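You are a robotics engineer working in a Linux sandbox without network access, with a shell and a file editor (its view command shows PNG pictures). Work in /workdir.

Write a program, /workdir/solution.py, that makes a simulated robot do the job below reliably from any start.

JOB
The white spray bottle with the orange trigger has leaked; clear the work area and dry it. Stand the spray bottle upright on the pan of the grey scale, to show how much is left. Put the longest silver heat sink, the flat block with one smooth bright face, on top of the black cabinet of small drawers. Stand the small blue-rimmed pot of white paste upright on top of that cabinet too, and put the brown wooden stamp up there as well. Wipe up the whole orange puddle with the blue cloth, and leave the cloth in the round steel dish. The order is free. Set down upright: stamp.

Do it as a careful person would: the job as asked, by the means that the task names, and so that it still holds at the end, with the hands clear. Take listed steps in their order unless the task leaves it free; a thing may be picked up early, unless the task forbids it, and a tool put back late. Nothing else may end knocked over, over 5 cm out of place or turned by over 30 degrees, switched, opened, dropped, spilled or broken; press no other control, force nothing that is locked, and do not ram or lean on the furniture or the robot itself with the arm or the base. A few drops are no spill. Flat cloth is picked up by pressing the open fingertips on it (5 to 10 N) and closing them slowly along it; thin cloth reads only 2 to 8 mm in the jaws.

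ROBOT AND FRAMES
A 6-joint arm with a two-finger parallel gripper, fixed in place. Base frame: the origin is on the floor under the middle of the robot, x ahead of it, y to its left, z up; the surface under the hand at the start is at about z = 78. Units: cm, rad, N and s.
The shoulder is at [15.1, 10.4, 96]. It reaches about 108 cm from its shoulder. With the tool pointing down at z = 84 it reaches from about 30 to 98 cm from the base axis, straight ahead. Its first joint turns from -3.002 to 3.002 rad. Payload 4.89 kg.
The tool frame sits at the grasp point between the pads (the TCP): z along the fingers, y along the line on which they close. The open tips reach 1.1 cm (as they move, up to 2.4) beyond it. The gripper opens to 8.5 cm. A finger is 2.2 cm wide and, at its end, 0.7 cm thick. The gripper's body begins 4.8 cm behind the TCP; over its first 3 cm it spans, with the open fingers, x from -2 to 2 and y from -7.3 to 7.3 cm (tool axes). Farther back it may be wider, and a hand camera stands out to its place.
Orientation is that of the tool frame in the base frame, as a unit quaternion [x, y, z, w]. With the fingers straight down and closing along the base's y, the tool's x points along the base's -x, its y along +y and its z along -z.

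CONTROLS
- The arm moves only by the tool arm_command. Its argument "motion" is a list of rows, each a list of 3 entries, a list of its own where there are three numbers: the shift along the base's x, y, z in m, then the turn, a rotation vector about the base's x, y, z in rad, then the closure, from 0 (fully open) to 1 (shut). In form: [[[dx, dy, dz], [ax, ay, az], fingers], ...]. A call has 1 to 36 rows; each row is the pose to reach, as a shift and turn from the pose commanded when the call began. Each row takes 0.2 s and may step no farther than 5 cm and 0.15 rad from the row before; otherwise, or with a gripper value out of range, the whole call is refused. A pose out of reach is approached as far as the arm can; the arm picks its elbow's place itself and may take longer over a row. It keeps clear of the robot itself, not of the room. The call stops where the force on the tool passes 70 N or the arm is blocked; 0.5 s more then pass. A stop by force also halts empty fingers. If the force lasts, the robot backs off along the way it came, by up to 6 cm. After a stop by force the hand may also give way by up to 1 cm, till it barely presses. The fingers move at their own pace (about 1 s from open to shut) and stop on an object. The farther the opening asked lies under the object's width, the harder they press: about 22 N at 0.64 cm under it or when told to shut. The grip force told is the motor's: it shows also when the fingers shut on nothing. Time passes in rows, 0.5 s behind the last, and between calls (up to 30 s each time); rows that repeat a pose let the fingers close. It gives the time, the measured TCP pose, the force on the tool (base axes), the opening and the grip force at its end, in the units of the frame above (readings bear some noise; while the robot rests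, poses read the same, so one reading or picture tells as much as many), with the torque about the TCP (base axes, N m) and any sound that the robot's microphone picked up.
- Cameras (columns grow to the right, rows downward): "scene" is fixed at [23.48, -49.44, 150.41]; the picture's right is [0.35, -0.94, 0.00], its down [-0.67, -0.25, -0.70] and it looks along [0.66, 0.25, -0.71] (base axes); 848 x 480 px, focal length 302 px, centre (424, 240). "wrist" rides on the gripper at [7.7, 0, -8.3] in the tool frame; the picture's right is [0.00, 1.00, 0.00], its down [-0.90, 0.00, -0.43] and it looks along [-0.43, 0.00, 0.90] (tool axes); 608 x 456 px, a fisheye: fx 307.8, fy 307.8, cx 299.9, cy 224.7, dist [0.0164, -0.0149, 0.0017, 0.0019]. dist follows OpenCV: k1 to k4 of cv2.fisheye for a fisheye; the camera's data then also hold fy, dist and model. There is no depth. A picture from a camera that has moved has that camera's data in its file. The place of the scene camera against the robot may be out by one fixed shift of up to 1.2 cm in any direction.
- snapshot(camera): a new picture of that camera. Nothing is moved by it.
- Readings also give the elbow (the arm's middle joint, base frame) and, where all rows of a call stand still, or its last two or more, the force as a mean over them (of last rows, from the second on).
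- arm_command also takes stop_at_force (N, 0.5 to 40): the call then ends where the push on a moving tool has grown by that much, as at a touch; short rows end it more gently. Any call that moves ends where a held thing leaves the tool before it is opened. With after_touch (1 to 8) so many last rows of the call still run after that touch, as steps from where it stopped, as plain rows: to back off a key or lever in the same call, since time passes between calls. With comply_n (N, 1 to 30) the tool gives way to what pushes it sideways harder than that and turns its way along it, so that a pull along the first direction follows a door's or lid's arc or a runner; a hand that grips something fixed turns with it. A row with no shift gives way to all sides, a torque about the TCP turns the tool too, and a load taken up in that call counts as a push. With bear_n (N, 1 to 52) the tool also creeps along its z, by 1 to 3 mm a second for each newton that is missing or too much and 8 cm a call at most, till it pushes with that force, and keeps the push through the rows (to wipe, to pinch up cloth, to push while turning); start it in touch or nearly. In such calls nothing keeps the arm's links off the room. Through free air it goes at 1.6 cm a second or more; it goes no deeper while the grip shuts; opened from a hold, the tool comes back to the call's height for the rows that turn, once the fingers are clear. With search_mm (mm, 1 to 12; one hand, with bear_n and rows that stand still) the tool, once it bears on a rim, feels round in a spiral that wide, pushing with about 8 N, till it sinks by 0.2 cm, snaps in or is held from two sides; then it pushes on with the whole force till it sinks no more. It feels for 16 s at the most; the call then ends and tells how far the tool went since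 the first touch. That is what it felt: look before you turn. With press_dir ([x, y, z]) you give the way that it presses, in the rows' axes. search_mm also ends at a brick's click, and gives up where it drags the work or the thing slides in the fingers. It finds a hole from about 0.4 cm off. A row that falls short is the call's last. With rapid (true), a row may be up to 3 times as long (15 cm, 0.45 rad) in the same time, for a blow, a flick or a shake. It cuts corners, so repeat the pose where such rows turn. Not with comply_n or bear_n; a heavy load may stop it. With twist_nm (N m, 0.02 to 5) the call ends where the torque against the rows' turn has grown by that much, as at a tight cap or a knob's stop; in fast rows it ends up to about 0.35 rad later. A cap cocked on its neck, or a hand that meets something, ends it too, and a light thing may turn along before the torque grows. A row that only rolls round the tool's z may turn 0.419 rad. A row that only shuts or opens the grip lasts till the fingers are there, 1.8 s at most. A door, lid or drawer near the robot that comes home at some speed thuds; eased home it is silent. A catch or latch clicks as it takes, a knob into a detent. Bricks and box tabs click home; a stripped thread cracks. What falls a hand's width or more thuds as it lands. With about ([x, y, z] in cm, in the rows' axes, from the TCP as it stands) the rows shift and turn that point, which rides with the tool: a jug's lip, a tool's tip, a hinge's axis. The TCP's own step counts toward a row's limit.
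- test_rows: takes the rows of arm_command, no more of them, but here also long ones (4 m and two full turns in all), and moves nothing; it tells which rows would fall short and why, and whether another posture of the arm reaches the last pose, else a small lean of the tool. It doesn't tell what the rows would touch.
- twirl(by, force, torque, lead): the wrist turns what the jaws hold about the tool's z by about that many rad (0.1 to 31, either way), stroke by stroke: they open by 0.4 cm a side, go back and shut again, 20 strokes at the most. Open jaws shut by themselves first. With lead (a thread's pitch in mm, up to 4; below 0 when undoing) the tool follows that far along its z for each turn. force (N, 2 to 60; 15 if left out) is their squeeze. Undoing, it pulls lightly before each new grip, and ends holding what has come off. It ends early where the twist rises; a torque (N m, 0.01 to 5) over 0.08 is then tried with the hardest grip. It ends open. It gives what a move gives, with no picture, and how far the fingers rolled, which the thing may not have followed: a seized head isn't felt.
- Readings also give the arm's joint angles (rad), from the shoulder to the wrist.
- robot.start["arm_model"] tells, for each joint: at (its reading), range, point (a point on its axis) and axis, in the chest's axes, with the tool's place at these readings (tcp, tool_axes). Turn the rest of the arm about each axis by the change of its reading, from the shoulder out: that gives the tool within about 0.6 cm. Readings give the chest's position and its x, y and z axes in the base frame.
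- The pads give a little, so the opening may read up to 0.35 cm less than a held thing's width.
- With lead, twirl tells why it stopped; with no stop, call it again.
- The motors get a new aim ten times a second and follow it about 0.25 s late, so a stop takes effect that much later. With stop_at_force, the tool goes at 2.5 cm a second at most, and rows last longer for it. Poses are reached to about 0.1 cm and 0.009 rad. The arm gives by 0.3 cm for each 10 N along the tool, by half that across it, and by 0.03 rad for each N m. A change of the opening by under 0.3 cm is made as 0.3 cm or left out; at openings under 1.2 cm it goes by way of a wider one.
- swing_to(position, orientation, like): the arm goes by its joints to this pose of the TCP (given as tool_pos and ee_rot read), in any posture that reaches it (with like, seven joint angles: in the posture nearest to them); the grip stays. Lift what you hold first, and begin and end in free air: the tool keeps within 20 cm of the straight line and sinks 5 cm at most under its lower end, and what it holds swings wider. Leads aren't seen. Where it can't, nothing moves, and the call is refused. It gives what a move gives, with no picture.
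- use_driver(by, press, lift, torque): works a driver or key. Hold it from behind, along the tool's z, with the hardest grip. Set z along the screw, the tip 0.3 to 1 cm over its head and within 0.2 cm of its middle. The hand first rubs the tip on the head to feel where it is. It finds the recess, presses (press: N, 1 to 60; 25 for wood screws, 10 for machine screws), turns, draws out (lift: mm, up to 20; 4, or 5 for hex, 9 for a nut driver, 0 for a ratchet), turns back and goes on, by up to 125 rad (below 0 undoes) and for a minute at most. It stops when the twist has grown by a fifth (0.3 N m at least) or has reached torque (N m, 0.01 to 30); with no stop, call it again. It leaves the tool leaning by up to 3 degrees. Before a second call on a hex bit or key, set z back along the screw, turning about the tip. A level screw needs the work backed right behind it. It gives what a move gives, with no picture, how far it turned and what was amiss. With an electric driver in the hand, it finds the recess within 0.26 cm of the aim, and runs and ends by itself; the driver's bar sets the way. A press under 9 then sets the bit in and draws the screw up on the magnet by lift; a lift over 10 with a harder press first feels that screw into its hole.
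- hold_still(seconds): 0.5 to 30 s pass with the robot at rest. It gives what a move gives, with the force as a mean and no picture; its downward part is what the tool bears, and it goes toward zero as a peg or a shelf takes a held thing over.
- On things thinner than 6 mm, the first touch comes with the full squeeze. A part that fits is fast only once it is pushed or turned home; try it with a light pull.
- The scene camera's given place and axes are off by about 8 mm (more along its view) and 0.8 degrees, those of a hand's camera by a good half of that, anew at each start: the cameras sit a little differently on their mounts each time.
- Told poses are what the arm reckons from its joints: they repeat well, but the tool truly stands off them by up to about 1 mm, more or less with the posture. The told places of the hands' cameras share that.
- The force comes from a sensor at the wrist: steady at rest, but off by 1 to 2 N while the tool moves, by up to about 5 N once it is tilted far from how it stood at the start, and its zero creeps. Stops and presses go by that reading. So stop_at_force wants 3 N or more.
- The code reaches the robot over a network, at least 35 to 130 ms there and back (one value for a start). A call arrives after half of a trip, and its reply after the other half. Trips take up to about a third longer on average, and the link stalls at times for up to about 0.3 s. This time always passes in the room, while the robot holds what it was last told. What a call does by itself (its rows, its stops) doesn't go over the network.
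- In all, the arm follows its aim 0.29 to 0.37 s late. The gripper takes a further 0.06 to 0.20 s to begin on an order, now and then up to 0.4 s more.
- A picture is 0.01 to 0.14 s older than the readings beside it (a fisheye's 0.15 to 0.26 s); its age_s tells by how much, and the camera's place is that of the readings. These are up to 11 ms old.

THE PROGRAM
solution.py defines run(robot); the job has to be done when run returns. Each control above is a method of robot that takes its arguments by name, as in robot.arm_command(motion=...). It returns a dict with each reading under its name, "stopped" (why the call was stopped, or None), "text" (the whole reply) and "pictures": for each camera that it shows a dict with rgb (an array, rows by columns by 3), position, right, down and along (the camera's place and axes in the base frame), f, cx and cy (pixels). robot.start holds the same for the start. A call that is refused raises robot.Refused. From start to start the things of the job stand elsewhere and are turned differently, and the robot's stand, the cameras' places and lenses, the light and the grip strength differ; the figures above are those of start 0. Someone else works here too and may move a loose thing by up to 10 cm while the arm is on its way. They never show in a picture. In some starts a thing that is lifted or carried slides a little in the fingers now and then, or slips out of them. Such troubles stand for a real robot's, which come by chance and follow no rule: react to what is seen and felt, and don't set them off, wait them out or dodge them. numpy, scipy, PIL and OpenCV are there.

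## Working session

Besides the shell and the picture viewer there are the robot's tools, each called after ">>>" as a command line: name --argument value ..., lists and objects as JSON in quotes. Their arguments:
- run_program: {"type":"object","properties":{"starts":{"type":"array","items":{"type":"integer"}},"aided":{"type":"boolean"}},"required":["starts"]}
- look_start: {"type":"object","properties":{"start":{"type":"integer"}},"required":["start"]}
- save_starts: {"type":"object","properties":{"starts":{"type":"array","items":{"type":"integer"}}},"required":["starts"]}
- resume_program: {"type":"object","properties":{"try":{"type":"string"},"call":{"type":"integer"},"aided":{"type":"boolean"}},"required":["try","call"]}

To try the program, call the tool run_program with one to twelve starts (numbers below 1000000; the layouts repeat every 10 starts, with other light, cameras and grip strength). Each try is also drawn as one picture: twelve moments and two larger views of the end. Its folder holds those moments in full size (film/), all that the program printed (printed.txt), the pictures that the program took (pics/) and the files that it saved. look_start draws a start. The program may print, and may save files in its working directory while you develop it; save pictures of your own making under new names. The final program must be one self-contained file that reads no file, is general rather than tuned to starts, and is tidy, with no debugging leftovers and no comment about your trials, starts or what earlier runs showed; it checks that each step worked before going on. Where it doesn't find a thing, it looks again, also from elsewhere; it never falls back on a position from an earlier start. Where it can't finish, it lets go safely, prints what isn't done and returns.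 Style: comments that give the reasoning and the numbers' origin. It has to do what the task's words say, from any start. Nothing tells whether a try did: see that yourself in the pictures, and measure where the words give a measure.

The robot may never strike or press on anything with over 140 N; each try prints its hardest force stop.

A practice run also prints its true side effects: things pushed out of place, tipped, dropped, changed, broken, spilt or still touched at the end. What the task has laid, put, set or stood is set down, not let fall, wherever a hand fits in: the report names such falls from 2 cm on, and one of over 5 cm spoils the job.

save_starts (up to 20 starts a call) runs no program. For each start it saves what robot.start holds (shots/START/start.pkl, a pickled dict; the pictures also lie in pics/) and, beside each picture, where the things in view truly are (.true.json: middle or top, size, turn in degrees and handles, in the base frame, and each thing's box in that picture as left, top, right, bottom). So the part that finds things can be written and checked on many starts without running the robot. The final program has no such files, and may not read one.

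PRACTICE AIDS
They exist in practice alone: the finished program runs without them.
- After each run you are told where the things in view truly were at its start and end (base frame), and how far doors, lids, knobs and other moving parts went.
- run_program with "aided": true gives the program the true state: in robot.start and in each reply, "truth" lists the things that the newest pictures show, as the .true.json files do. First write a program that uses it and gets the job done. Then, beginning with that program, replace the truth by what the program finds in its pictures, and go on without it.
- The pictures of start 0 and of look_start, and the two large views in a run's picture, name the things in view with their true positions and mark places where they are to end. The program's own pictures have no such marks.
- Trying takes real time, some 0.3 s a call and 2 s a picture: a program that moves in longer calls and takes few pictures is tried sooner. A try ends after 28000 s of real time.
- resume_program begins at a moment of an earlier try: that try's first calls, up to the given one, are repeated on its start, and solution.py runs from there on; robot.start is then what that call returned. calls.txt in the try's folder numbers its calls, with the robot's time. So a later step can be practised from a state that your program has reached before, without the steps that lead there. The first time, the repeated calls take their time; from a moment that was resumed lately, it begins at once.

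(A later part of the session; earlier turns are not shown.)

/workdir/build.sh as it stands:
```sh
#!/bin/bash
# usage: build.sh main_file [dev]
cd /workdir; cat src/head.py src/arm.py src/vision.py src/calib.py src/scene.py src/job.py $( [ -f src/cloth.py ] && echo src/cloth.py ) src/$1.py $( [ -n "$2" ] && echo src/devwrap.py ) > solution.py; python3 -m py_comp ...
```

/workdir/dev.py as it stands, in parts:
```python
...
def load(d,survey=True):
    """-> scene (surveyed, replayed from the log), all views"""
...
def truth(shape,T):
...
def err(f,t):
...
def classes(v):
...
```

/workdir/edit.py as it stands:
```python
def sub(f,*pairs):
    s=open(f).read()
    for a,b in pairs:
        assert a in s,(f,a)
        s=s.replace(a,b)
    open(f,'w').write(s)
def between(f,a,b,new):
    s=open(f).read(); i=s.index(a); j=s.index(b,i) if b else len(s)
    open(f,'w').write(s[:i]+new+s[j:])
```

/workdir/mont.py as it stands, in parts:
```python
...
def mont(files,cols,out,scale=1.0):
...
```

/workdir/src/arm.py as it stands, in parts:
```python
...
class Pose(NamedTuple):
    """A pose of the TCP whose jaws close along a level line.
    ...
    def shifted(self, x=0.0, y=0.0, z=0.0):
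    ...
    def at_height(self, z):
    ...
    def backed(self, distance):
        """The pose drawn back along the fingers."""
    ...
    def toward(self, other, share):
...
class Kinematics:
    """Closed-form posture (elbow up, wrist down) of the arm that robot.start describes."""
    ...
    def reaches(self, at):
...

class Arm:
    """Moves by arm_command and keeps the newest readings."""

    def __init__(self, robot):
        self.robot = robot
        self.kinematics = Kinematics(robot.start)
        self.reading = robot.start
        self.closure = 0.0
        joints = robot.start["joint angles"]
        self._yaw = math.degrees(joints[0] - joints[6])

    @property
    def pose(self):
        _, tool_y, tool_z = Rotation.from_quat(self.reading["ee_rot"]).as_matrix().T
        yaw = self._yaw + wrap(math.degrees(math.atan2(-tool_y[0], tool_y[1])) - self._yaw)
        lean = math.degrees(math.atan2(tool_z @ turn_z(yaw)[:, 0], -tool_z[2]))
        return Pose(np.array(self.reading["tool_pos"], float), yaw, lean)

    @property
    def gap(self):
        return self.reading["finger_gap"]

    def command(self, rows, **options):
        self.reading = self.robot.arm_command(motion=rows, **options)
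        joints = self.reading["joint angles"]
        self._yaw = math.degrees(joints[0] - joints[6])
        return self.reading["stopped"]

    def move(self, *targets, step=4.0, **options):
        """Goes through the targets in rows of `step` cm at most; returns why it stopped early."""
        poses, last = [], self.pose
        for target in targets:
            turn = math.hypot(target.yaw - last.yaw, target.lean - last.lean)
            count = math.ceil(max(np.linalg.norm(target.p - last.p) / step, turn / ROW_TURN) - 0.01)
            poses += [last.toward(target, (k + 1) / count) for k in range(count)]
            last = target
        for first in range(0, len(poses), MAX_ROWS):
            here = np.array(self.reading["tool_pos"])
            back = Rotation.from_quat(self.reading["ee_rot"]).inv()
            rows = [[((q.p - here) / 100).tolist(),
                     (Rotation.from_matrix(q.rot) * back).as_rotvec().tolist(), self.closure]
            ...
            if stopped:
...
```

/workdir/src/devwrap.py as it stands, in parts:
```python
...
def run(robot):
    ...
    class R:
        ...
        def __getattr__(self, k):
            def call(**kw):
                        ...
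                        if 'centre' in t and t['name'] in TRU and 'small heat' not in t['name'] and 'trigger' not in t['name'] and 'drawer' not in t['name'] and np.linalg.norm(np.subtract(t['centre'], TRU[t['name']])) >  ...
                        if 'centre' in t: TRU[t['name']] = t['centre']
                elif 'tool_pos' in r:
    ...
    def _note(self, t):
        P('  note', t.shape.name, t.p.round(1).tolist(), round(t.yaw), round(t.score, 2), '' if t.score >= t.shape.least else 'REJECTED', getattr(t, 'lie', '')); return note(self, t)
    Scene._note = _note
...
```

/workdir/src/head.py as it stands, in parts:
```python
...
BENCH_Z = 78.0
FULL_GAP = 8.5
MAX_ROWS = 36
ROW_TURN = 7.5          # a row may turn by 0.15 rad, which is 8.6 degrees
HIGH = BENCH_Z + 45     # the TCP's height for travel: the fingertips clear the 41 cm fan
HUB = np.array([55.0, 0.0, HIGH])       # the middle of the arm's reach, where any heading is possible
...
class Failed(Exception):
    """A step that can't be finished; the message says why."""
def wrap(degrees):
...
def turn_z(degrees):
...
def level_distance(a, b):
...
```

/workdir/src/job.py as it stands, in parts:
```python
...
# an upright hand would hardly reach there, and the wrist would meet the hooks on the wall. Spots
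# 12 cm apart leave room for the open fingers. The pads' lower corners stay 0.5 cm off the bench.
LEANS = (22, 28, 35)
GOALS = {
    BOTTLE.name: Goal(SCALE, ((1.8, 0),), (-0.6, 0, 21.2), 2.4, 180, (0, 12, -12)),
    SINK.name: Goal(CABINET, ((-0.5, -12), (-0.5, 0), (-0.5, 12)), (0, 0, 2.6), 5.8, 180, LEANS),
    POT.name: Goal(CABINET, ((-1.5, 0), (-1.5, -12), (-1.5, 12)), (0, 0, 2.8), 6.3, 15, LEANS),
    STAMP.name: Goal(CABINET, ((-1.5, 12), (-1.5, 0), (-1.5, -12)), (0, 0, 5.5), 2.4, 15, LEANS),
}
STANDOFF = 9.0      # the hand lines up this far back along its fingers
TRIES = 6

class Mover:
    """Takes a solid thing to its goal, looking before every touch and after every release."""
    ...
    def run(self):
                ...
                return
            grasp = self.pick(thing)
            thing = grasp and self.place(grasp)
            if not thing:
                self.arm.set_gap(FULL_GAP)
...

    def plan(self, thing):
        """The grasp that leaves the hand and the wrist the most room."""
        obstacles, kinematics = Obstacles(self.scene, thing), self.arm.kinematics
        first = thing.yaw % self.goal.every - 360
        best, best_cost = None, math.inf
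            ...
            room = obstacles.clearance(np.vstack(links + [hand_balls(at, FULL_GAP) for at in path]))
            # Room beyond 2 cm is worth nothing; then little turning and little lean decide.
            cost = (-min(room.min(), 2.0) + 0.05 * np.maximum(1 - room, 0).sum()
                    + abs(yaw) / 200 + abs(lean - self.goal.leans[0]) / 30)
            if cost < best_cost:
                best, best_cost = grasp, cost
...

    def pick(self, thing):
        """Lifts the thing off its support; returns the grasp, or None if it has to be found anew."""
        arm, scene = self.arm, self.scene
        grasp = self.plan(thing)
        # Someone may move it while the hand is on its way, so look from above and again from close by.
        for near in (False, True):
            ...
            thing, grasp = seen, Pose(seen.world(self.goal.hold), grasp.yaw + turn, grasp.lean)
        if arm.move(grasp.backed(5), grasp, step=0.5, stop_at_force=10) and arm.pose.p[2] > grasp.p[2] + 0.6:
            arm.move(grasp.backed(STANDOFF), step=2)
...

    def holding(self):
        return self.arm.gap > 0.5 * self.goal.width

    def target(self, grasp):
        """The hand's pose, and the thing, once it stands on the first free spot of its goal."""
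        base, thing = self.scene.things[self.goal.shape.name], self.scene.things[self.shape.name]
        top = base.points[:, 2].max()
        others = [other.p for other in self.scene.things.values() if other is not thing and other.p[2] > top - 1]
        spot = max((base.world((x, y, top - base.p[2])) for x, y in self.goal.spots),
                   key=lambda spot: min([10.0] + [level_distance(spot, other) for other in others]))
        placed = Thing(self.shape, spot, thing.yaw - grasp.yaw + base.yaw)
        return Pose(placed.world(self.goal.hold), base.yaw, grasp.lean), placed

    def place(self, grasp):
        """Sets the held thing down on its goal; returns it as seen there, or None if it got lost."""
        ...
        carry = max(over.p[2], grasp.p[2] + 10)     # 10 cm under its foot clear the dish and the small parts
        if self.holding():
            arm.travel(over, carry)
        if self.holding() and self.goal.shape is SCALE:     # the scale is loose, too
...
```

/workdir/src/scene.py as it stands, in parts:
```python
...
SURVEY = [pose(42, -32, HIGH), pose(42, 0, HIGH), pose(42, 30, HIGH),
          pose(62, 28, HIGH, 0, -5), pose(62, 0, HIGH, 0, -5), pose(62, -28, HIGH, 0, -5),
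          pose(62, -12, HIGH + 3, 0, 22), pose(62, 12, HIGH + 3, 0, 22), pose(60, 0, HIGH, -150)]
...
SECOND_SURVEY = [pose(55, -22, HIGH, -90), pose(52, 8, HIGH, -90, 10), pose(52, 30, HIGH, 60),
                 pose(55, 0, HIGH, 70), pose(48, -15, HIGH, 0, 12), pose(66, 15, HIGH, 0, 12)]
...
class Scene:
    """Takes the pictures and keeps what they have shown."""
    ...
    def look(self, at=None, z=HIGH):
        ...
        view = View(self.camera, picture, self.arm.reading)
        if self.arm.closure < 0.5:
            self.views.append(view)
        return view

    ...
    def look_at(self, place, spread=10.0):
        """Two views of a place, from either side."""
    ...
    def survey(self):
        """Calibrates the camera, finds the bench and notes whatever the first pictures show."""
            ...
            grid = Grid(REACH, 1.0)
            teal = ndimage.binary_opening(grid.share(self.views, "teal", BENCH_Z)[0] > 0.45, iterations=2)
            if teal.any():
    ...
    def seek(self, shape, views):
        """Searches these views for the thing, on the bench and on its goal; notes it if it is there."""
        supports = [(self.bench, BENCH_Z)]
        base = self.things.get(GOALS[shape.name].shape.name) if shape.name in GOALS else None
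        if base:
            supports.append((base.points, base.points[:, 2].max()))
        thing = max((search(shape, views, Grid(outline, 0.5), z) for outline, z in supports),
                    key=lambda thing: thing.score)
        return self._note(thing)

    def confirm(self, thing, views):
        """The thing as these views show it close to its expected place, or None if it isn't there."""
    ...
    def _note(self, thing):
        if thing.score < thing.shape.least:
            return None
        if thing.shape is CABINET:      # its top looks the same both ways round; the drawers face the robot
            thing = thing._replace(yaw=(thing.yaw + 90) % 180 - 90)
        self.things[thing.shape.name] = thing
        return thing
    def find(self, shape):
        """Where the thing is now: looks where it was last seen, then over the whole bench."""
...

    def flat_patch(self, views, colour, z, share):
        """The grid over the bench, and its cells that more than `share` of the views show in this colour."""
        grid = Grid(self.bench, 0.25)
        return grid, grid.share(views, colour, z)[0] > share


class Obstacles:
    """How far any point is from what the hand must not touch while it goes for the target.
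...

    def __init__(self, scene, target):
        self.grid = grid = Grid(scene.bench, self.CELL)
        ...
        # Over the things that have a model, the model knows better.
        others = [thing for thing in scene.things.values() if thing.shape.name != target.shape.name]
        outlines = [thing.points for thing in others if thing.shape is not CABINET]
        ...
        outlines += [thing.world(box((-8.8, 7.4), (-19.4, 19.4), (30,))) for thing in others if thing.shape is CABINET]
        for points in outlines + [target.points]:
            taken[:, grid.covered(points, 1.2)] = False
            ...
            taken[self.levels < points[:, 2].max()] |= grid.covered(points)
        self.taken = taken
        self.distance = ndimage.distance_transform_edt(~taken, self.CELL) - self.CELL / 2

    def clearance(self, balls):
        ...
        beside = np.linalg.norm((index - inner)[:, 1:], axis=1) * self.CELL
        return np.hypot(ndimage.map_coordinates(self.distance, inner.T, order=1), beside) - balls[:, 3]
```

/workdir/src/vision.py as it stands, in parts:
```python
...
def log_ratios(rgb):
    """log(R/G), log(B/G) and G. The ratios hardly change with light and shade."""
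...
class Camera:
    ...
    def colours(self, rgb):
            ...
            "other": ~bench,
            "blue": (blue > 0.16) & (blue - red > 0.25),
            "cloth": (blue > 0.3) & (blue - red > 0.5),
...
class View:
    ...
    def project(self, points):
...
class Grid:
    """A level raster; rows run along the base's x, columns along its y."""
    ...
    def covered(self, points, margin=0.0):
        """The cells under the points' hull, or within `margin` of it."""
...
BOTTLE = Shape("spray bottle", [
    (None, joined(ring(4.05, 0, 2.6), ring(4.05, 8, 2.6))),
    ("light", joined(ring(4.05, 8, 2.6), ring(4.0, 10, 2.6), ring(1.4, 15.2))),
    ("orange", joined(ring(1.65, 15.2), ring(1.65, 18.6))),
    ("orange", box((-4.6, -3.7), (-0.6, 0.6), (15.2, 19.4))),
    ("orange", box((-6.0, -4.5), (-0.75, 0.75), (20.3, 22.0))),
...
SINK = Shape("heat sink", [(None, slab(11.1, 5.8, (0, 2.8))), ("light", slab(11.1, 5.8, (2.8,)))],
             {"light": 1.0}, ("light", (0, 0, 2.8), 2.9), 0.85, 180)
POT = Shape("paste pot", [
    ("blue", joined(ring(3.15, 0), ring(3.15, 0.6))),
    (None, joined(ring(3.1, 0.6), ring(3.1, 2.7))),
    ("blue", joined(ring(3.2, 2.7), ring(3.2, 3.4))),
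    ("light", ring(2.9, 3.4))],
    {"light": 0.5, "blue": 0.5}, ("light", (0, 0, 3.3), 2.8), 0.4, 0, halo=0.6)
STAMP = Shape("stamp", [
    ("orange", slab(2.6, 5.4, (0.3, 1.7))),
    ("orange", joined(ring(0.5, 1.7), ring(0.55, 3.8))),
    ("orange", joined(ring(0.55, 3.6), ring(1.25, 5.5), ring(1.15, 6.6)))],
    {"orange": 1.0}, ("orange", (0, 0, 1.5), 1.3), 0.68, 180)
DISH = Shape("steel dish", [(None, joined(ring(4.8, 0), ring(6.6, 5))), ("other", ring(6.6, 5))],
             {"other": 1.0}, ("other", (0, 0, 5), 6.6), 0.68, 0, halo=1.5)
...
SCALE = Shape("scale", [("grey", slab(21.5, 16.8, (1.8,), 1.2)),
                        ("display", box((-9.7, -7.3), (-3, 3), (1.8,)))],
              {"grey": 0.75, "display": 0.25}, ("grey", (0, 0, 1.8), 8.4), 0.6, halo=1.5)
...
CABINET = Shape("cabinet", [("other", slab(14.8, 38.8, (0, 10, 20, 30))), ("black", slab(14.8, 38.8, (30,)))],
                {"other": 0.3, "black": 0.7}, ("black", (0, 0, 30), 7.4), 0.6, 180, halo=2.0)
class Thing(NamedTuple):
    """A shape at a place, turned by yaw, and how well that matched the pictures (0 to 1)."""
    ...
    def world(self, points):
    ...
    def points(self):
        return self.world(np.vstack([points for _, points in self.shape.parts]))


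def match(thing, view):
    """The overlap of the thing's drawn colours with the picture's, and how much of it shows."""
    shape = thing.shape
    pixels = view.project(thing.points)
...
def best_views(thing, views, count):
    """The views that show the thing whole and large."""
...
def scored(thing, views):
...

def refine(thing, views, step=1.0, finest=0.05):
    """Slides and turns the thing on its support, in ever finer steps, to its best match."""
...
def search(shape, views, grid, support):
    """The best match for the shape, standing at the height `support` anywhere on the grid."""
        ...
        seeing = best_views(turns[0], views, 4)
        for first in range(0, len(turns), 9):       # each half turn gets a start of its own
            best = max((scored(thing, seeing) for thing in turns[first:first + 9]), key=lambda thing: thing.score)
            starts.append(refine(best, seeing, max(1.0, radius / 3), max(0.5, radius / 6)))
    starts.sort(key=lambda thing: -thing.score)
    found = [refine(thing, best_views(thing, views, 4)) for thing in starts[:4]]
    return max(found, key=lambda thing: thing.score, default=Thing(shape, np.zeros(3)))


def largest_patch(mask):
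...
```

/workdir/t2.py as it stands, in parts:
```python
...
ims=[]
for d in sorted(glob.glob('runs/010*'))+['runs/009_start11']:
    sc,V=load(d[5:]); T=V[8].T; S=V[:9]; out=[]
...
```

```bash
cd /workdir && cp -r src src_v1 && cat > e1.py <<'E'
exec(open('edit.py').read())
between('src/arm.py','class Arm:',None,'''class Arm:
    """Moves by arm_command and keeps the newest readings."""

    def __init__(self, robot):
        self.robot = robot
        self.kinematics = Kinematics(robot.start)
        self.reading = robot.start
        self.closure = 0.0
        self.dropped = False

    @property
    def pose(self):
        joints = self.reading["joint angles"]
        wound = math.degrees(joints[0] - joints[6])
        _, tool_y, tool_z = Rotation.from_quat(self.reading["ee_rot"]).as_matrix().T
        yaw = wound + wrap(math.degrees(math.atan2(-tool_y[0], tool_y[1])) - wound)
        lean = math.degrees(math.atan2(tool_z @ turn_z(yaw)[:, 0], -tool_z[2]))
        return Pose(np.array(self.reading["tool_pos"], float), yaw, lean)

    @property
    def gap(self):
        return self.reading["finger_gap"]

    @property
    def holding(self):
        """Shut jaws read 0; even thin cloth keeps them 0.2 cm apart."""
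        return self.closure == 1 and not self.dropped and self.gap > 0.15

    def command(self, rows, **options):
        self.reading = self.robot.arm_command(motion=rows, **options)
        stopped = self.reading["stopped"]
        self.dropped |= "left the tool" in (stopped or "")
        return stopped

    def _turn_to(self, at):
        return (Rotation.from_matrix(at.rot) * Rotation.from_quat(self.reading["ee_rot"]).inv()).as_rotvec()

    def move(self, *targets, step=4.0, **options):
        """Goes through the targets in rows of `step` cm at most; returns why it stopped early."""
        askew = self._turn_to(self.pose)        # left over from a stop, or from a pose out of reach
        if np.linalg.norm(askew) > 0.017:
            count = math.ceil(np.linalg.norm(askew) / math.radians(ROW_TURN))
            self.command([[[0, 0, 0], (askew * (k + 1) / count).tolist(), self.closure] for k in range(count)])
        poses, last = [], self.pose
        for target in targets:
            turn = math.hypot(target.yaw - last.yaw, target.lean - last.lean)
            count = math.ceil(max(np.linalg.norm(target.p - last.p) / step, turn / ROW_TURN) - 0.01)
            poses += [last.toward(target, (k + 1) / count) for k in range(count)]
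            last = target
        for first in range(0, len(poses), MAX_ROWS):
            here = self.pose.p
            stopped = self.command([[((at.p - here) / 100).tolist(), self._turn_to(at).tolist(), self.closure]
                                    for at in poses[first:first + MAX_ROWS]], **options)
            if stopped:
                return stopped
        return None

    def raised(self, at, z=HIGH):
        """The pose lifted to the height z, or as far toward it as the arm reaches."""
        while z > at.p[2] and not self.kinematics.reaches(at.at_height(z)):
            z -= 1.0
        return at.at_height(max(z, at.p[2]))

    def reaches_between(self, start, end):
        return all(self.kinematics.reaches(start.toward(end, share)) for share in np.linspace(0.1, 0.9, 9))

    def travel(self, target, z=HIGH, by=()):
        """Rises to the height z, crosses there and comes down on the target.

        `by` lists places (x, y) to pass, the best first; the first one within reach is taken.
        """
        start, end = self.raised(self.pose, z), self.raised(target, z)
        middle = start.toward(end, 0.5)
        for place in [*by, middle.p[:2], HUB[:2]]:
            via = middle._replace(p=np.append(place, middle.p[2]))
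            if self.reaches_between(start, via) and self.reaches_between(via, end):
                break
        stopped = self.move(start, via, end, target)
        if stopped and not self.dropped:
            raise Failed(f"the arm was {stopped}")

    def set_gap(self, gap):
        self.closure, self.dropped = float(np.clip(1 - gap / FULL_GAP, 0, 1)), False
        self.command([[[0, 0, 0], [0, 0, 0], self.closure]])

    def settle(self):
        """Lets the arm come to rest: a fisheye picture is up to 0.26 s older than its readings."""
        self.reading = self.robot.hold_still(seconds=0.5)

    def let_go_safely(self):
        """Lowers whatever is held until something bears it, opens and draws back."""
        if self.holding:
            self.move(self.pose.at_height(BENCH_Z + 2.5), step=0.5, stop_at_force=4)
        if self.closure:
            self.set_gap(FULL_GAP)
        self.move(self.pose.backed(5), self.raised(self.pose.backed(5)))


''')
sub('src/vision.py',
 ('(0, 0, 2.8), 2.9), 0.85, 180)','(0, 0, 2.8), 2.9), 0.75, 180)'),
 ('2.8), 0.4, 0, halo=0.6)','2.8), 0.25, 0, halo=0.6)'),
 ('''        for first in range(0, len(turns), 9):       # each half turn gets a start of its own
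            best = max((scored(thing, seeing) for thing in turns[first:first + 9]), key=lambda thing: thing.score)
            starts.append(refine(best, seeing, max(1.0, radius / 3), max(0.5, radius / 6)))
''','''        turned = best_of(scored(thing, seeing) for thing in turns)
        starts.append(refine(turned, seeing, max(1.0, radius / 3), max(0.5, radius / 6)))
'''),
 ('''    return max(found, key=lambda thing: thing.score, default=Thing(shape, np.zeros(3)))
''','''    best = best_of(found + [Thing(shape, np.zeros(3))])
    if found and shape.period == 360:       # the other way round it matches almost as well
        best = best_of([best, refine(best._replace(yaw=best.yaw + 180), best_views(best, views, 4))])
    return best
'''),
 ('''def refine(thing''','''def best_of(things):
    return max(things, key=lambda thing: thing.score)


def refine(thing'''))
sub('src/scene.py',
 ('[0] > 0.45, iterations=2)','[0] > 0.7, iterations=2)'),
 ('''        if self.arm.closure < 0.5:
            self.views.append(view)
''','''        if self.arm.holding:        # the cloth hides what is behind it
            view.free &= 1 - cv2.dilate(view.colour["blue"], np.ones((9, 9), np.uint8))
        else:
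            self.views.append(view)
'''),
 ('''        supports = [(self.bench, BENCH_Z)]
        base = self.things.get(GOALS[shape.name].shape.name) if shape.name in GOALS else None
        if base:
            supports.append((base.points, base.points[:, 2].max()))
        thing = max((search(shape, views, Grid(outline, 0.5), z) for outline, z in supports),
                    key=lambda thing: thing.score)
        return self._note(thing)
''','''        grid = Grid(self.bench, 0.5)
        bases = [thing for thing in self.things.values() if thing.shape in (CABINET, SCALE) and thing.shape is not shape]
        for base in bases:
            grid.inside &= ~grid.covered(base.points)
        found = [search(shape, views, grid, BENCH_Z)]
        found += [search(shape, views, Grid(base.points, 0.5), base.top) for base in bases
                  if shape.name in GOALS and GOALS[shape.name].shape is base.shape]
        return self._note(best_of(found))
'''),
 ('''        if thing.shape is CABINET:      # its top looks the same both ways round; the drawers face the robot
            thing = thing._replace(yaw=(thing.yaw + 90) % 180 - 90)
''','''        period = thing.shape.period or 360
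        thing = thing._replace(yaw=(thing.yaw + period / 2) % period - period / 2)
'''),
 ('''    def __init__(self, scene, target):''','''    def __init__(self, scene, target=None):'''),
 ('''if thing.shape.name != target.shape.name]''','''if not target or thing.shape.name != target.shape.name]'''),
 ('''outlines + [target.points]:''','''outlines + ([target.points] if target else []):'''),
 ('''        self.taken = taken
''','''        self.taken = taken
        self.open_ground = ndimage.distance_transform_edt(grid.inside & ~taken.any(0), self.CELL)
'''),
 ('''
    def flat_patch(self, views, colour, z, share):
        """The grid over the bench, and its cells that more than `share` of the views show in this colour."""
        grid = Grid(self.bench, 0.25)
        return grid, grid.share(views, colour, z)[0] > share
''',''),
 (''' - balls[:, 3]
''',''' - balls[:, 3]

    def places_to_pass(self, start, end):
        """Places between two points, the best first: a short way with little standing under it."""
        crowded = self.open_ground < 5

        def cost(place):
            total = 0.0
            for a, b in ((start[:2], place), (place, end[:2])):
                cells = (np.linspace(a, b, 20) - self.grid.low) / self.CELL
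                total += np.linalg.norm(b - a) * (1 + 4 * ndimage.map_coordinates(crowded, cells.T, order=0).mean())
            return total

        return sorted(self.grid.xy[::5, ::5].reshape(-1, 2), key=cost)[:8]

    def open_place(self, near, radius):
        """The place closest to `near` with bare bench for `radius` around it, or as much as there is."""
        lack = np.maximum(radius - self.open_ground, 0)
        cost = 20 * lack + np.linalg.norm(self.grid.xy - near[:2], axis=2)
        return np.append(self.grid.xy.reshape(-1, 2)[cost.argmin()], BENCH_Z)
'''))
sub('src/vision.py',('''        return self.world(np.vstack([points for _, points in self.shape.parts]))
''','''        return self.world(np.vstack([points for _, points in self.shape.parts]))

    @property
    def top(self):
        return self.points[:, 2].max()
'''))
sub('src/job.py',
 ('''((-0.5, -12), (-0.5, 0), (-0.5, 12))''','''((-0.5, 0), (-0.5, -13), (-0.5, 13))'''),
 ('''((-1.5, 0), (-1.5, -12), (-1.5, 12))''','''((-1.0, -13), (-1.0, 0), (-1.0, 13))'''),
 ('''((-1.5, 12), (-1.5, 0), (-1.5, -12))''','''((-1.0, 13), (-1.0, 0), (-1.0, -13))'''),
 ('12 cm apart','13 cm apart'),('TRIES = 6','TRIES = 10'),
 ('''            # Room beyond 2 cm is worth nothing; then little turning and little lean decide.
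            cost = (-min(room.min(), 2.0) + 0.05 * np.maximum(1 - room, 0).sum()
                    + abs(yaw) / 200 + abs(lean - self.goal.leans[0]) / 30)
''','''            # The first centimetre of room counts most; then little turning and little lean decide.
            cost = (3 * max(0, 1 - room.min()) + 0.3 * max(0, 2.5 - room.min()) + 0.1 * np.maximum(1 - room, 0).sum()
                    + abs(yaw) / 200 + abs(lean - self.goal.leans[0]) / 10)
'''),
 ('''        obstacles, kinematics = Obstacles(self.scene, thing), self.arm.kinematics
''','''        kinematics = self.arm.kinematics
'''),
 ('def plan(self, thing):','def plan(self, thing, obstacles):'),
 ('''            grasp = self.pick(thing)
            thing = grasp and self.place(grasp)
''','''            obstacles = Obstacles(self.scene, thing)
            grasp = self.pick(thing, self.plan(thing, obstacles))
            thing = grasp and self.place(grasp, obstacles)
'''),
 ('def pick(self, thing):','def pick(self, thing, grasp):'),('''        grasp = self.plan(thing)
''',''),
 ('grasp.p[2] + 0.6:','grasp.p[2] + 0.4:'),
 ('''    def holding(self):
        return self.arm.gap > 0.5 * self.goal.width

''',''),('self.holding()','arm.holding'),
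 ('def place(self, grasp):','def place(self, grasp, obstacles):'),
 ('arm.travel(over, carry)','arm.travel(over, carry, obstacles.places_to_pass(arm.pose.p, over.p))'),
 ('''        top = base.points[:, 2].max()
''',''),('> top - 1]','> base.top - 1]'),('(x, y, top - base.p[2])','(x, y, base.top - base.p[2])'),
 ('''        placed = Thing(self.shape, spot, thing.yaw - grasp.yaw + base.yaw)
        return Pose(placed.world(self.goal.hold), base.yaw, grasp.lean), placed
''','''        yaw = base.yaw if base.shape is CABINET else 0.0
        placed = Thing(self.shape, spot, thing.yaw - grasp.yaw + yaw)
        return Pose(placed.world(self.goal.hold), yaw, grasp.lean), placed
'''),
)
E
python3 e1.py && cat > src/cloth.py <<'E'
# --------------------------------------------------------------------------------------
# The cloth and the puddle
# --------------------------------------------------------------------------------------
CLOTH_HIGH = BENCH_Z + 30       # held by its middle, the 32 cm cloth hangs 23 cm at most
WAD_REACH = 12.0                # pinched cloth that spreads no farther than this fits into the dish
PINCH_AHEAD = 1.5


class Wiper:
    """Gathers the cloth into a wad, wipes up the puddle with it and leaves it in the dish.

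    Spread out, or merely hanging from its middle, the cloth is too large for the 13 cm dish.
    """

    def __init__(self, scene):
        self.scene, self.arm = scene, scene.arm
        self.grid = Grid(scene.bench, 0.25)
        self.puddle = self.wet_cells(scene.views[:len(SURVEY)])
        self.cloth = self.cloth_cells(scene.views[:len(SURVEY)])

    def cloth_cells(self, views, z=BENCH_Z + 1):
        """The places (x, y) that the cloth covers."""
        share, seen = self.grid.share(views, "cloth", z)
        blue = ndimage.binary_opening((share > 0.6) & (seen >= 2), iterations=2)
        return self.grid.xy[ndimage.binary_fill_holes(largest_patch(blue))]

    def wet_cells(self, views):
        """The places (x, y) where the bench is orange from every side; the stamp has that colour, too."""
        share, seen = self.grid.share(views, "orange", BENCH_Z)
        wet = (share > 0.6) & (seen >= 1)
        for thing in self.scene.things.values():
            wet &= ~self.grid.covered(thing.points, 2.0)
        return self.grid.xy[wet]

    def find_cloth(self):
        scene = self.scene
        if len(self.cloth):
            self.cloth = self.cloth_cells(scene.look_at(np.append(self.cloth.mean(0), BENCH_Z)))
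        for poses in (SURVEY[:6], SECOND_SURVEY):
            if len(self.cloth) * self.grid.cell ** 2 < 40:      # even the tightest wad covers twice that
                self.cloth = self.cloth_cells([scene.look(at) for at in poses])
        if len(self.cloth) * self.grid.cell ** 2 < 40:
            raise Failed("the cloth can't be found")

    def run(self):
        laid = False
        for _ in range(TRIES):
            self.find_cloth()
            middle = self.cloth.mean(0)
            spread = np.percentile(np.linalg.norm(self.cloth - middle, axis=1), 99)
            P('  cloth', middle.round(1), 'area', len(self.cloth) / 16, 'spread', round(spread, 1), self.cloth.min(0), self.cloth.max(0), 'wet', len(self.puddle) / 16)
            if spread > WAD_REACH and not laid:
                laid = self.gather(middle)
            elif self.pinch(middle + (PINCH_AHEAD * laid, 0)):
                laid = False
                if self.dry() and self.stow():
                    return
        raise Failed("the cloth isn't in the dish")

    def pinch(self, place):
        """Presses the open fingertips on the cloth, shuts them slowly along it and lifts it."""
        arm = self.arm
        arm.set_gap(FULL_GAP)
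        at = pose(*place, BENCH_Z)
        arm.travel(at.shifted(z=10), CLOTH_HIGH)
        arm.move(at, step=0.4, stop_at_force=6)
        closures = [0] * 3 + np.linspace(0.1, 1, 10).tolist() + [1] * 3
        arm.command([[[0, 0, 0], [0, 0, 0], closure] for closure in closures], bear_n=8)
        arm.closure = 1
        arm.move(at.at_height(CLOTH_HIGH), step=3)
        return arm.holding

    def gather(self, place):
        """Lifts the cloth by its middle and lays it down in a line, which folds it into a narrow fan."""
        arm = self.arm
        lane = Obstacles(self.scene).open_place(place, 15)
        if self.pinch(place):
            # Its hanging corners touch down first, and stay as the hand draws on and sinks.
            start = Pose(lane + (-9, 0, 20))
            arm.travel(start, CLOTH_HIGH)
            if arm.holding:
                arm.move(start.shifted(8, 0, -10), start.shifted(20, 0, -16), step=2.5)
        laid = arm.holding
        arm.set_gap(FULL_GAP)
        arm.move(arm.pose.shifted(z=8))
        self.cloth = np.array([lane[:2] + (2, 0) if laid else arm.pose.p[:2]])
        return laid

    def look_past(self, place, side):
        """A view of a place from `side` cm to its left, which keeps the held cloth out of the way."""
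        return self.scene.look(pose(place[0] + 6, place[1] + side, CLOTH_HIGH), CLOTH_HIGH)

    def dry(self):
        """Wipes until both sides show no more of the puddle; False if the cloth gets lost."""
        arm = self.arm
        for _ in range(5):
            if len(self.puddle):
                middle = self.puddle.mean(0)
                views = [self.look_past(middle, side) for side in (16, -16) if arm.holding]
                if not arm.holding:
                    self.cloth = np.array([arm.pose.p[:2]])
                    return False
                wet = self.wet_cells(views)
                self.puddle = wet[np.linalg.norm(wet - middle, axis=1) < 15]
            P('  wet', len(self.puddle) / 16, self.puddle.mean(0) if len(self.puddle) else '')
            if not len(self.puddle):
                return True
            self.wipe()
        return True

    def wipe(self):
        """One turn round the puddle's edge, then a spiral inward, so that nothing is smeared out."""
        arm = self.arm
        (x, y), radius = cv2.minEnclosingCircle(self.puddle.astype(np.float32))
        radius = max(radius - 0.5, 1.5)
        start = pose(x + radius, y, BENCH_Z)
        arm.travel(start.shifted(z=16), CLOTH_HIGH)
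        if arm.holding:
            arm.move(start.shifted(z=7), step=2)
        if arm.holding:
            arm.move(start, step=0.4, stop_at_force=5)
        turns = np.arange(0, 1 + radius / 2, 0.1)       # 2 cm from turn to turn: a fingertip's width
        radii, angles = np.minimum(radius, radius - 2 * (turns - 1)), 2 * np.pi * turns
        if arm.holding:
            arm.move(*(pose(x + r * math.cos(a), y + r * math.sin(a), arm.pose.p[2]) for r, a in zip(radii, angles)),
                     step=1.6, bear_n=8)
        arm.move(arm.pose.at_height(CLOTH_HIGH), step=3)

    def stow(self):
        arm, scene = self.arm, self.scene
        dish = scene.things[DISH.name]
        view = self.look_past(dish.p, 16)
        dish = scene.confirm(dish, [view]) or scene.seek(DISH, [view]) or dish
        at = Pose(dish.p)
        if arm.holding:
            arm.travel(at.shifted(z=20), CLOTH_HIGH)
        if arm.holding:
            arm.move(at.shifted(z=10), step=2)
        if arm.holding:
            arm.move(at.shifted(z=4), step=0.5, stop_at_force=8)
        self.cloth = np.array([arm.pose.p[:2]])
        arm.set_gap(6)
        arm.move(arm.pose.shifted(z=12), step=2)
        arm.set_gap(FULL_GAP)
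        views = scene.look_at(dish.p)
        cells = self.cloth_cells(views, BENCH_Z + 5)
        out = np.linalg.norm(cells - dish.p[:2], axis=1)
        P('  stowed', len(cells) / 16, [(out > r).sum() / 16 for r in (6.6, 7.5, 8.5, 10)])
        return True


E
cat > src/main_cloth.py <<'E'
def run(robot):
    global PINCH_AHEAD
    scene = Scene(Arm(robot))
    scene.survey()
    PINCH_AHEAD = (0, 1.5, 3)[int(abs(robot.start["pictures"]["wrist"]["rgb"].sum())) % 3]
    P('AHEAD', PINCH_AHEAD)
    wiper = Wiper(scene)
    scene.find(CABINET)
    for shape in (BOTTLE, POT, STAMP, SINK):
        try:
            Mover(scene, shape).run()
        except Failed as error:
            print(f"Not done: {shape.name}: {error}")
    wiper.run()
    robot.snapshot(camera="wrist")


E
python3 - <<'E'
exec(open('/workdir/edit.py').read())
sub('/workdir/src/devwrap.py',("""                        if 'centre' in t: TRU""","""                        if 'cloth' in t['name'] and 'steel dish' in TRU and np.hypot(*np.subtract(t['centre'], TRU['steel dish'])[:2]) < 12: P('  CLOTH', np.subtract(t['centre'], TRU['steel dish']).round(1), 'top', t['top_z'], [(round(float(np.hypot(*np.subtract(c, TRU['steel dish'])[:2])), 1), c[2]) for c in t['own_corners']])
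                        if 'centre' in t: TRU"""))
E
./build.sh main_cloth dev && cat > t5.py <<'E'
from dev import *
import glob
P=print
for s in (12,15,17,19,22,23):
    sc,V=load(f'010_start{s}'); T=V[8].T; out=[]
    for sh in (CABINET,SCALE,DISH,BOTTLE,SINK,POT,STAMP):
        t=truth(sh,T); out.append(err(sc.things[sh.name],t) if sh.name in sc.things else 'MISSING')
    g=Grid(sc.bench,.5)
    for n in ('scale','cabinet','heat sink'): g.inside&=~g.covered(sc.things[n].points,0 if n!='heat sink' else 4)
    x=search(SINK,V[:9],g,78)
    w=Wiper(sc); print(s,'|'.join(out),'falsesink',round(x.score,2),x.p)
    t0=time.time(); o=Obstacles(sc,sc.things[SINK.name]); c=sc.things['cabinet'].p
    print('    cloth',w.cloth.mean(0),len(w.cloth)/16,T['microfibre cloth']['centre'],'wet',w.puddle.mean(0),len(w.puddle)/16,'lane',Obstacles(sc).open_place(w.cloth.mean(0),15),'via',o.places_to_pass(sc.things[SINK.name].p,c)[0]-c[:2]+[94,7],round(time.time()-t0,1))
E
python3 t5.py
```

```text
1189 solution.py
12 inet .87(-.1,-.1,0)|cale .93(-.1,.0,-0)|dish .88(.3,.3,0)|ttle .80(.1,.2,1)|sink .98(.1,.0,0)| pot .53(.2,.1,0)|tamp .85(.2,.1,-1) falsesink 0.78 [74.64 41.06 78.  ]
    cloth [39.15 34.56] 954.25 [38.1, 34.9, 78.3] wet [42.15  2.  ] 32.8125 lane [38.92 34.25 78.  ] via [65.49 10.8 ] 0.7
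15 inet .79(-.6,.1,1)|cale .78(-.1,-.1,0)|dish .88(.1,.2,0)|ttle .78(-.1,-.2,-4)|sink .98(.1,-.1,-0)| pot .60(.0,.0,0)|tamp .82(.1,-.1,-6) falsesink 0.77 [84.33 35.93 78.  ]
    cloth [48.47 29.57] 983.8125 [48.1, 29.9, 78.3] wet [52.11 -3.08] 32.1875 lane [48.75 29.75 78.  ] via [67.32 11.19] 0.7
17 inet .86(-.1,-.5,-0)|cale .92(-.1,-.2,-1)|dish .88(-.0,.1,0)|ttle .72(-.1,-.2,-1)|sink .97(-.0,-.2,0)| pot .55(.1,-.1,0)|tamp .84(.1,-.1,-0) falsesink 0.79 [ 67.49 -33.44  78.  ]
    cloth [38.88 34.38] 965.125 [38.1, 34.9, 78.3] wet [42.06  1.82] 32.0625 lane [38.57 34.25 78.  ] via [66.71 11.21] 0.6
19 inet .80(-.6,-.3,0)|cale .92(-.1,-.1,-0)|dish .84(.0,.4,0)|ttle .80(.0,.1,1)|sink .98(.0,-.1,1)| pot .51(.1,-.0,0)|tamp .80(.1,-.0,-6) falsesink 0.77 [82.39 41.58 78.  ]
    cloth [48.46 34.58] 986.8125 [48.1, 34.9, 78.3] wet [52.1   1.92] 32.1875 lane [48.75 34.25 78.  ] via [63.58  8.78] 0.8
22 inet .88(-.5,-.1,-0)|cale .92(-.2,.1,0)|dish .89(.0,.4,0)|ttle .81(-.1,.1,0)|sink .98(-.1,.2,0)| pot .56(-.1,.1,0)|tamp .85(-.1,-.0,-4) falsesink 0.78 [74.24 40.88 78.  ]
    cloth [38.76 34.65] 961.0 [38.1, 34.9, 78.3] wet [41.9   2.06] 32.375 lane [38.57 34.72 78.  ] via [67.06 12.87] 0.7
23 inet .78(-.7,-.1,0)|cale .76(-.1,-.0,1)|dish .82(-.0,.4,0)|ttle .76(.0,.0,-1)|sink .96(.1,-.0,-0)| pot .30(.0,.1,0)|tamp .81(.1,-.1,-8) falsesink 0.76 [84.23 35.99 78.  ]
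    cloth [48.69 29.52] 969.4375 [48.1, 29.9, 78.3] wet [52.08 -2.99] 27.4375 lane [48.36 29.7  78.  ] via [73.84 10.57] 0.8
```

```bash
cd /workdir && sed -i 's/2.9), 0.75, 180)/2.9), 0.75, 180, halo=1.8)/' src/vision.py && cat > t6.py <<'E'
from dev import *
for s in (14,15,16,18,19,20,21,23,24):
    sc,V=load(f'010_start{s}'); T=V[8].T
    g=Grid(sc.bench,.5)
    for n in ('scale','cabinet','heat sink'): g.inside&=~g.covered(sc.things[n].points,0 if n!='heat sink' else 4)
    x=search(SINK,V[:9],g,78); out=[]
    for v in V[9:]:
        t=truth(SINK,v.T)
        if v.reading['finger_gap']>8 and match(t,v)[1]>.45 and ('pick' in v.tag or 'place' in v.tag or v in V[-10:-8]) and level_distance(v.place,t.p)<25: out.append(f"{'C' if t.p[2]>100 else 'b'}{refine(t,[v],.3).score:.2f}")
    print(s,round(sc.things['heat sink'].score,2),'false',round(x.score,2),x.p,' '.join(out))
E
python3 t6.py
```

```text
14 0.94 false 0.66 [81.42 51.79 78.  ] b0.91 b0.96 b0.99 b0.92 C0.75 C0.72 C0.77
15 0.98 false 0.65 [ 48.85 -42.59  78.  ] b0.99 b0.99 b0.95 b0.99 b0.99 b0.99 b0.98 b0.99 b0.99 C0.77 C0.72 C0.78
16 0.98 false 0.68 [ 41.67 -40.83  78.  ] b0.99 b0.98 C0.78 C0.59 C0.80
18 0.93 false 0.67 [78.11 45.8  78.  ] b0.98 b0.97 b0.95 b0.95 b0.88 b0.99 b0.94 C0.76 C0.56 C0.78
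19 0.98 false 0.68 [ 45.42 -42.08  78.  ] b0.89 b0.77 b0.99 b0.97 b0.99 b0.96 b0.99 C0.78 C0.71 C0.79
20 0.93 false 0.68 [ 42.08 -33.34  78.  ] b0.97 b0.94 b0.98 b0.99 C0.78 C0.77 C0.78
21 0.98 false 0.69 [ 39.39 -40.58  78.  ] b0.99 b0.99 b0.99 b0.99 C0.78 C0.67 C0.79
23 0.94 false 0.65 [ 42.25 -45.74  78.  ] b0.99 b0.99 b0.98 b0.92 C0.70 C0.57 C0.78
24 0.94 false 0.65 [81.2  51.65 78.  ] b0.91 b0.96 b0.99 b0.91 C0.78 C0.57 C0.77
```

```bash
cd /workdir && cat > t7.py <<'E'
from dev import *
ims=[]
for d in ('010_start23','009_start11','010_start14'):
    sc,V=load(d); t=truth(POT,V[8].T)
    W=best_views(t,V[:9],2)+[v for v in V if 'pick' in v.tag and level_distance(truth(POT,v.T).p,v.place)<22 and v.place[2]<110 and truth(POT,v.T).p[2]<80][-1:]+[v for v in V if 'place' in v.tag and truth(POT,v.T).p[2]>100][:1]
    for v in W:
        t=truth(POT,v.T); px=v.project(t.points); c=px.mean(0); r=np.ptp(px,axis=0).max()*.8
        M=np.array([[100/r,0,100-100*c[0]/r],[0,100/r,100-100*c[1]/r]])
        a=cv2.warpAffine(v.rgb[...,::-1].copy(),M,(200,200)); b=cv2.warpAffine(classes(v),M,(200,200),flags=0)
        cv2.putText(b,f'{refine(t,[v],.3).score:.2f}',(3,15),0,.5,(0,255,255)); ims.append(np.hstack([a,b]))
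mont(ims,4,'v/a.png',1)
E
python3 t7.py
```

```text
(no output)
```

View /workdir/v/a.png

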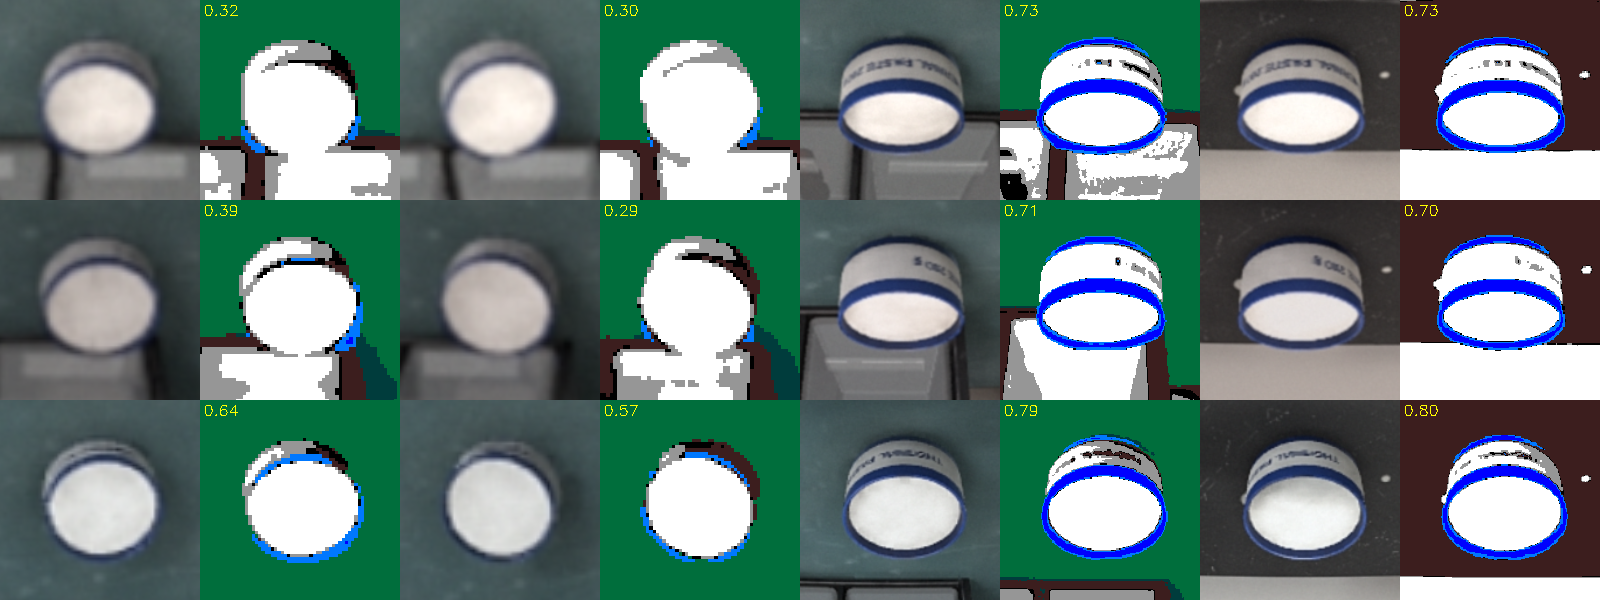

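```bash
cd /workdir && cat > t8.py <<'E'
from dev import *
for d in ('010_start23','009_start11','010_start14','010_start16','010_start20','010_start21'):
    sc,V=load(d); t=truth(POT,V[8].T); out=[]
    for th in (None,.1,.07,.04):
        for v in V[:9]:
            r,b,g=log_ratios(v.rgb); r=r-sc.camera.cast[0]; b=b-sc.camera.cast[1]
            if th: v.colour['blue']=((b>.16)&(b-r>.25)|(b>th)&(b>-r)).view(np.uint8)
        g=Grid(sc.bench,.5); f=search(POT,V[:9],g,78); g.inside&=~g.covered(t.points,4); x=search(POT,V[:9],g,78)
        out.append(f'{err(f,t)} x{x.score:.2f}')
    print(d,' | '.join(out))
E
python3 t8.py
```

```text
010_start23  pot .30(.0,.1,0) x0.17 |  pot .61(-.1,-.1,0) x0.17 |  pot .70(-.0,-.1,0) x0.17 |  pot .73(.0,-.1,0) x0.17
009_start11  pot .29(-.1,-.1,0) x0.17 |  pot .62(-.2,-.1,0) x0.17 |  pot .69(-.3,-.0,0) x0.17 |  pot .71(-.1,-.1,0) x0.24
010_start14  pot .62(.0,.1,0) x0.17 |  pot .78(-.1,.1,0) x0.17 |  pot .81(-.1,.1,0) x0.17 |  pot .82(-.1,.1,0) x0.20
010_start16  pot .49(-.1,-.1,0) x0.17 |  pot .72(-.2,-.1,0) x0.17 |  pot .78(-.2,-.1,0) x0.17 |  pot .82(-.1,-.1,0) x0.22
010_start20  pot .47(-.0,.2,0) x0.17 |  pot .73(-.0,.2,0) x0.17 |  pot .82(-.1,.2,0) x0.17 |  pot .87(-.0,.2,0) x0.17
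010_start21  pot .49(.1,.1,0) x0.17 |  pot .69(.0,.1,0) x0.17 |  pot .72(-.0,.1,0) x0.17 |  pot .73(.1,.1,0) x0.17
```

```bash
cd /workdir && python3 - <<'E'
exec(open('edit.py').read())
sub('src/vision.py',('''"blue": (blue > 0.16) & (blue - red > 0.25),''','''"blue": ~bench & (blue > 0.07) & (blue > -red) | (blue > 0.16) & (blue - red > 0.25),'''),('2.8), 0.25, 0, halo','2.8), 0.45, 0, halo'))
sub('src/scene.py',('view.colour["blue"], np.ones((9, 9)','view.colour["cloth"], np.ones((11, 11)'),
('''        if thing.score < thing.shape.least:
''','''        # Up on the cabinet the white wall gets into a thing's border, and nothing there looks alike.
        if thing.score < thing.shape.least * (0.7 if thing.p[2] > BENCH_Z + 10 else 1):
'''))
sub('src/devwrap.py',("""        P('  note', t.shape.name, t.p.round(1).tolist(), round(t.yaw), round(t.score, 2), '' if t.score >= t.shape.least else 'REJECTED', getattr(t, 'lie', '')); return note(self, t)""",
"""        r = note(self, t); P('  note', t.shape.name, t.p.round(1).tolist(), round(t.yaw), round(t.score, 2), '' if r else 'REJECTED', getattr(t.shape, 'lie', '')); return r"""))
E
./build.sh main_cloth dev
```

```text
1190 solution.py
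```

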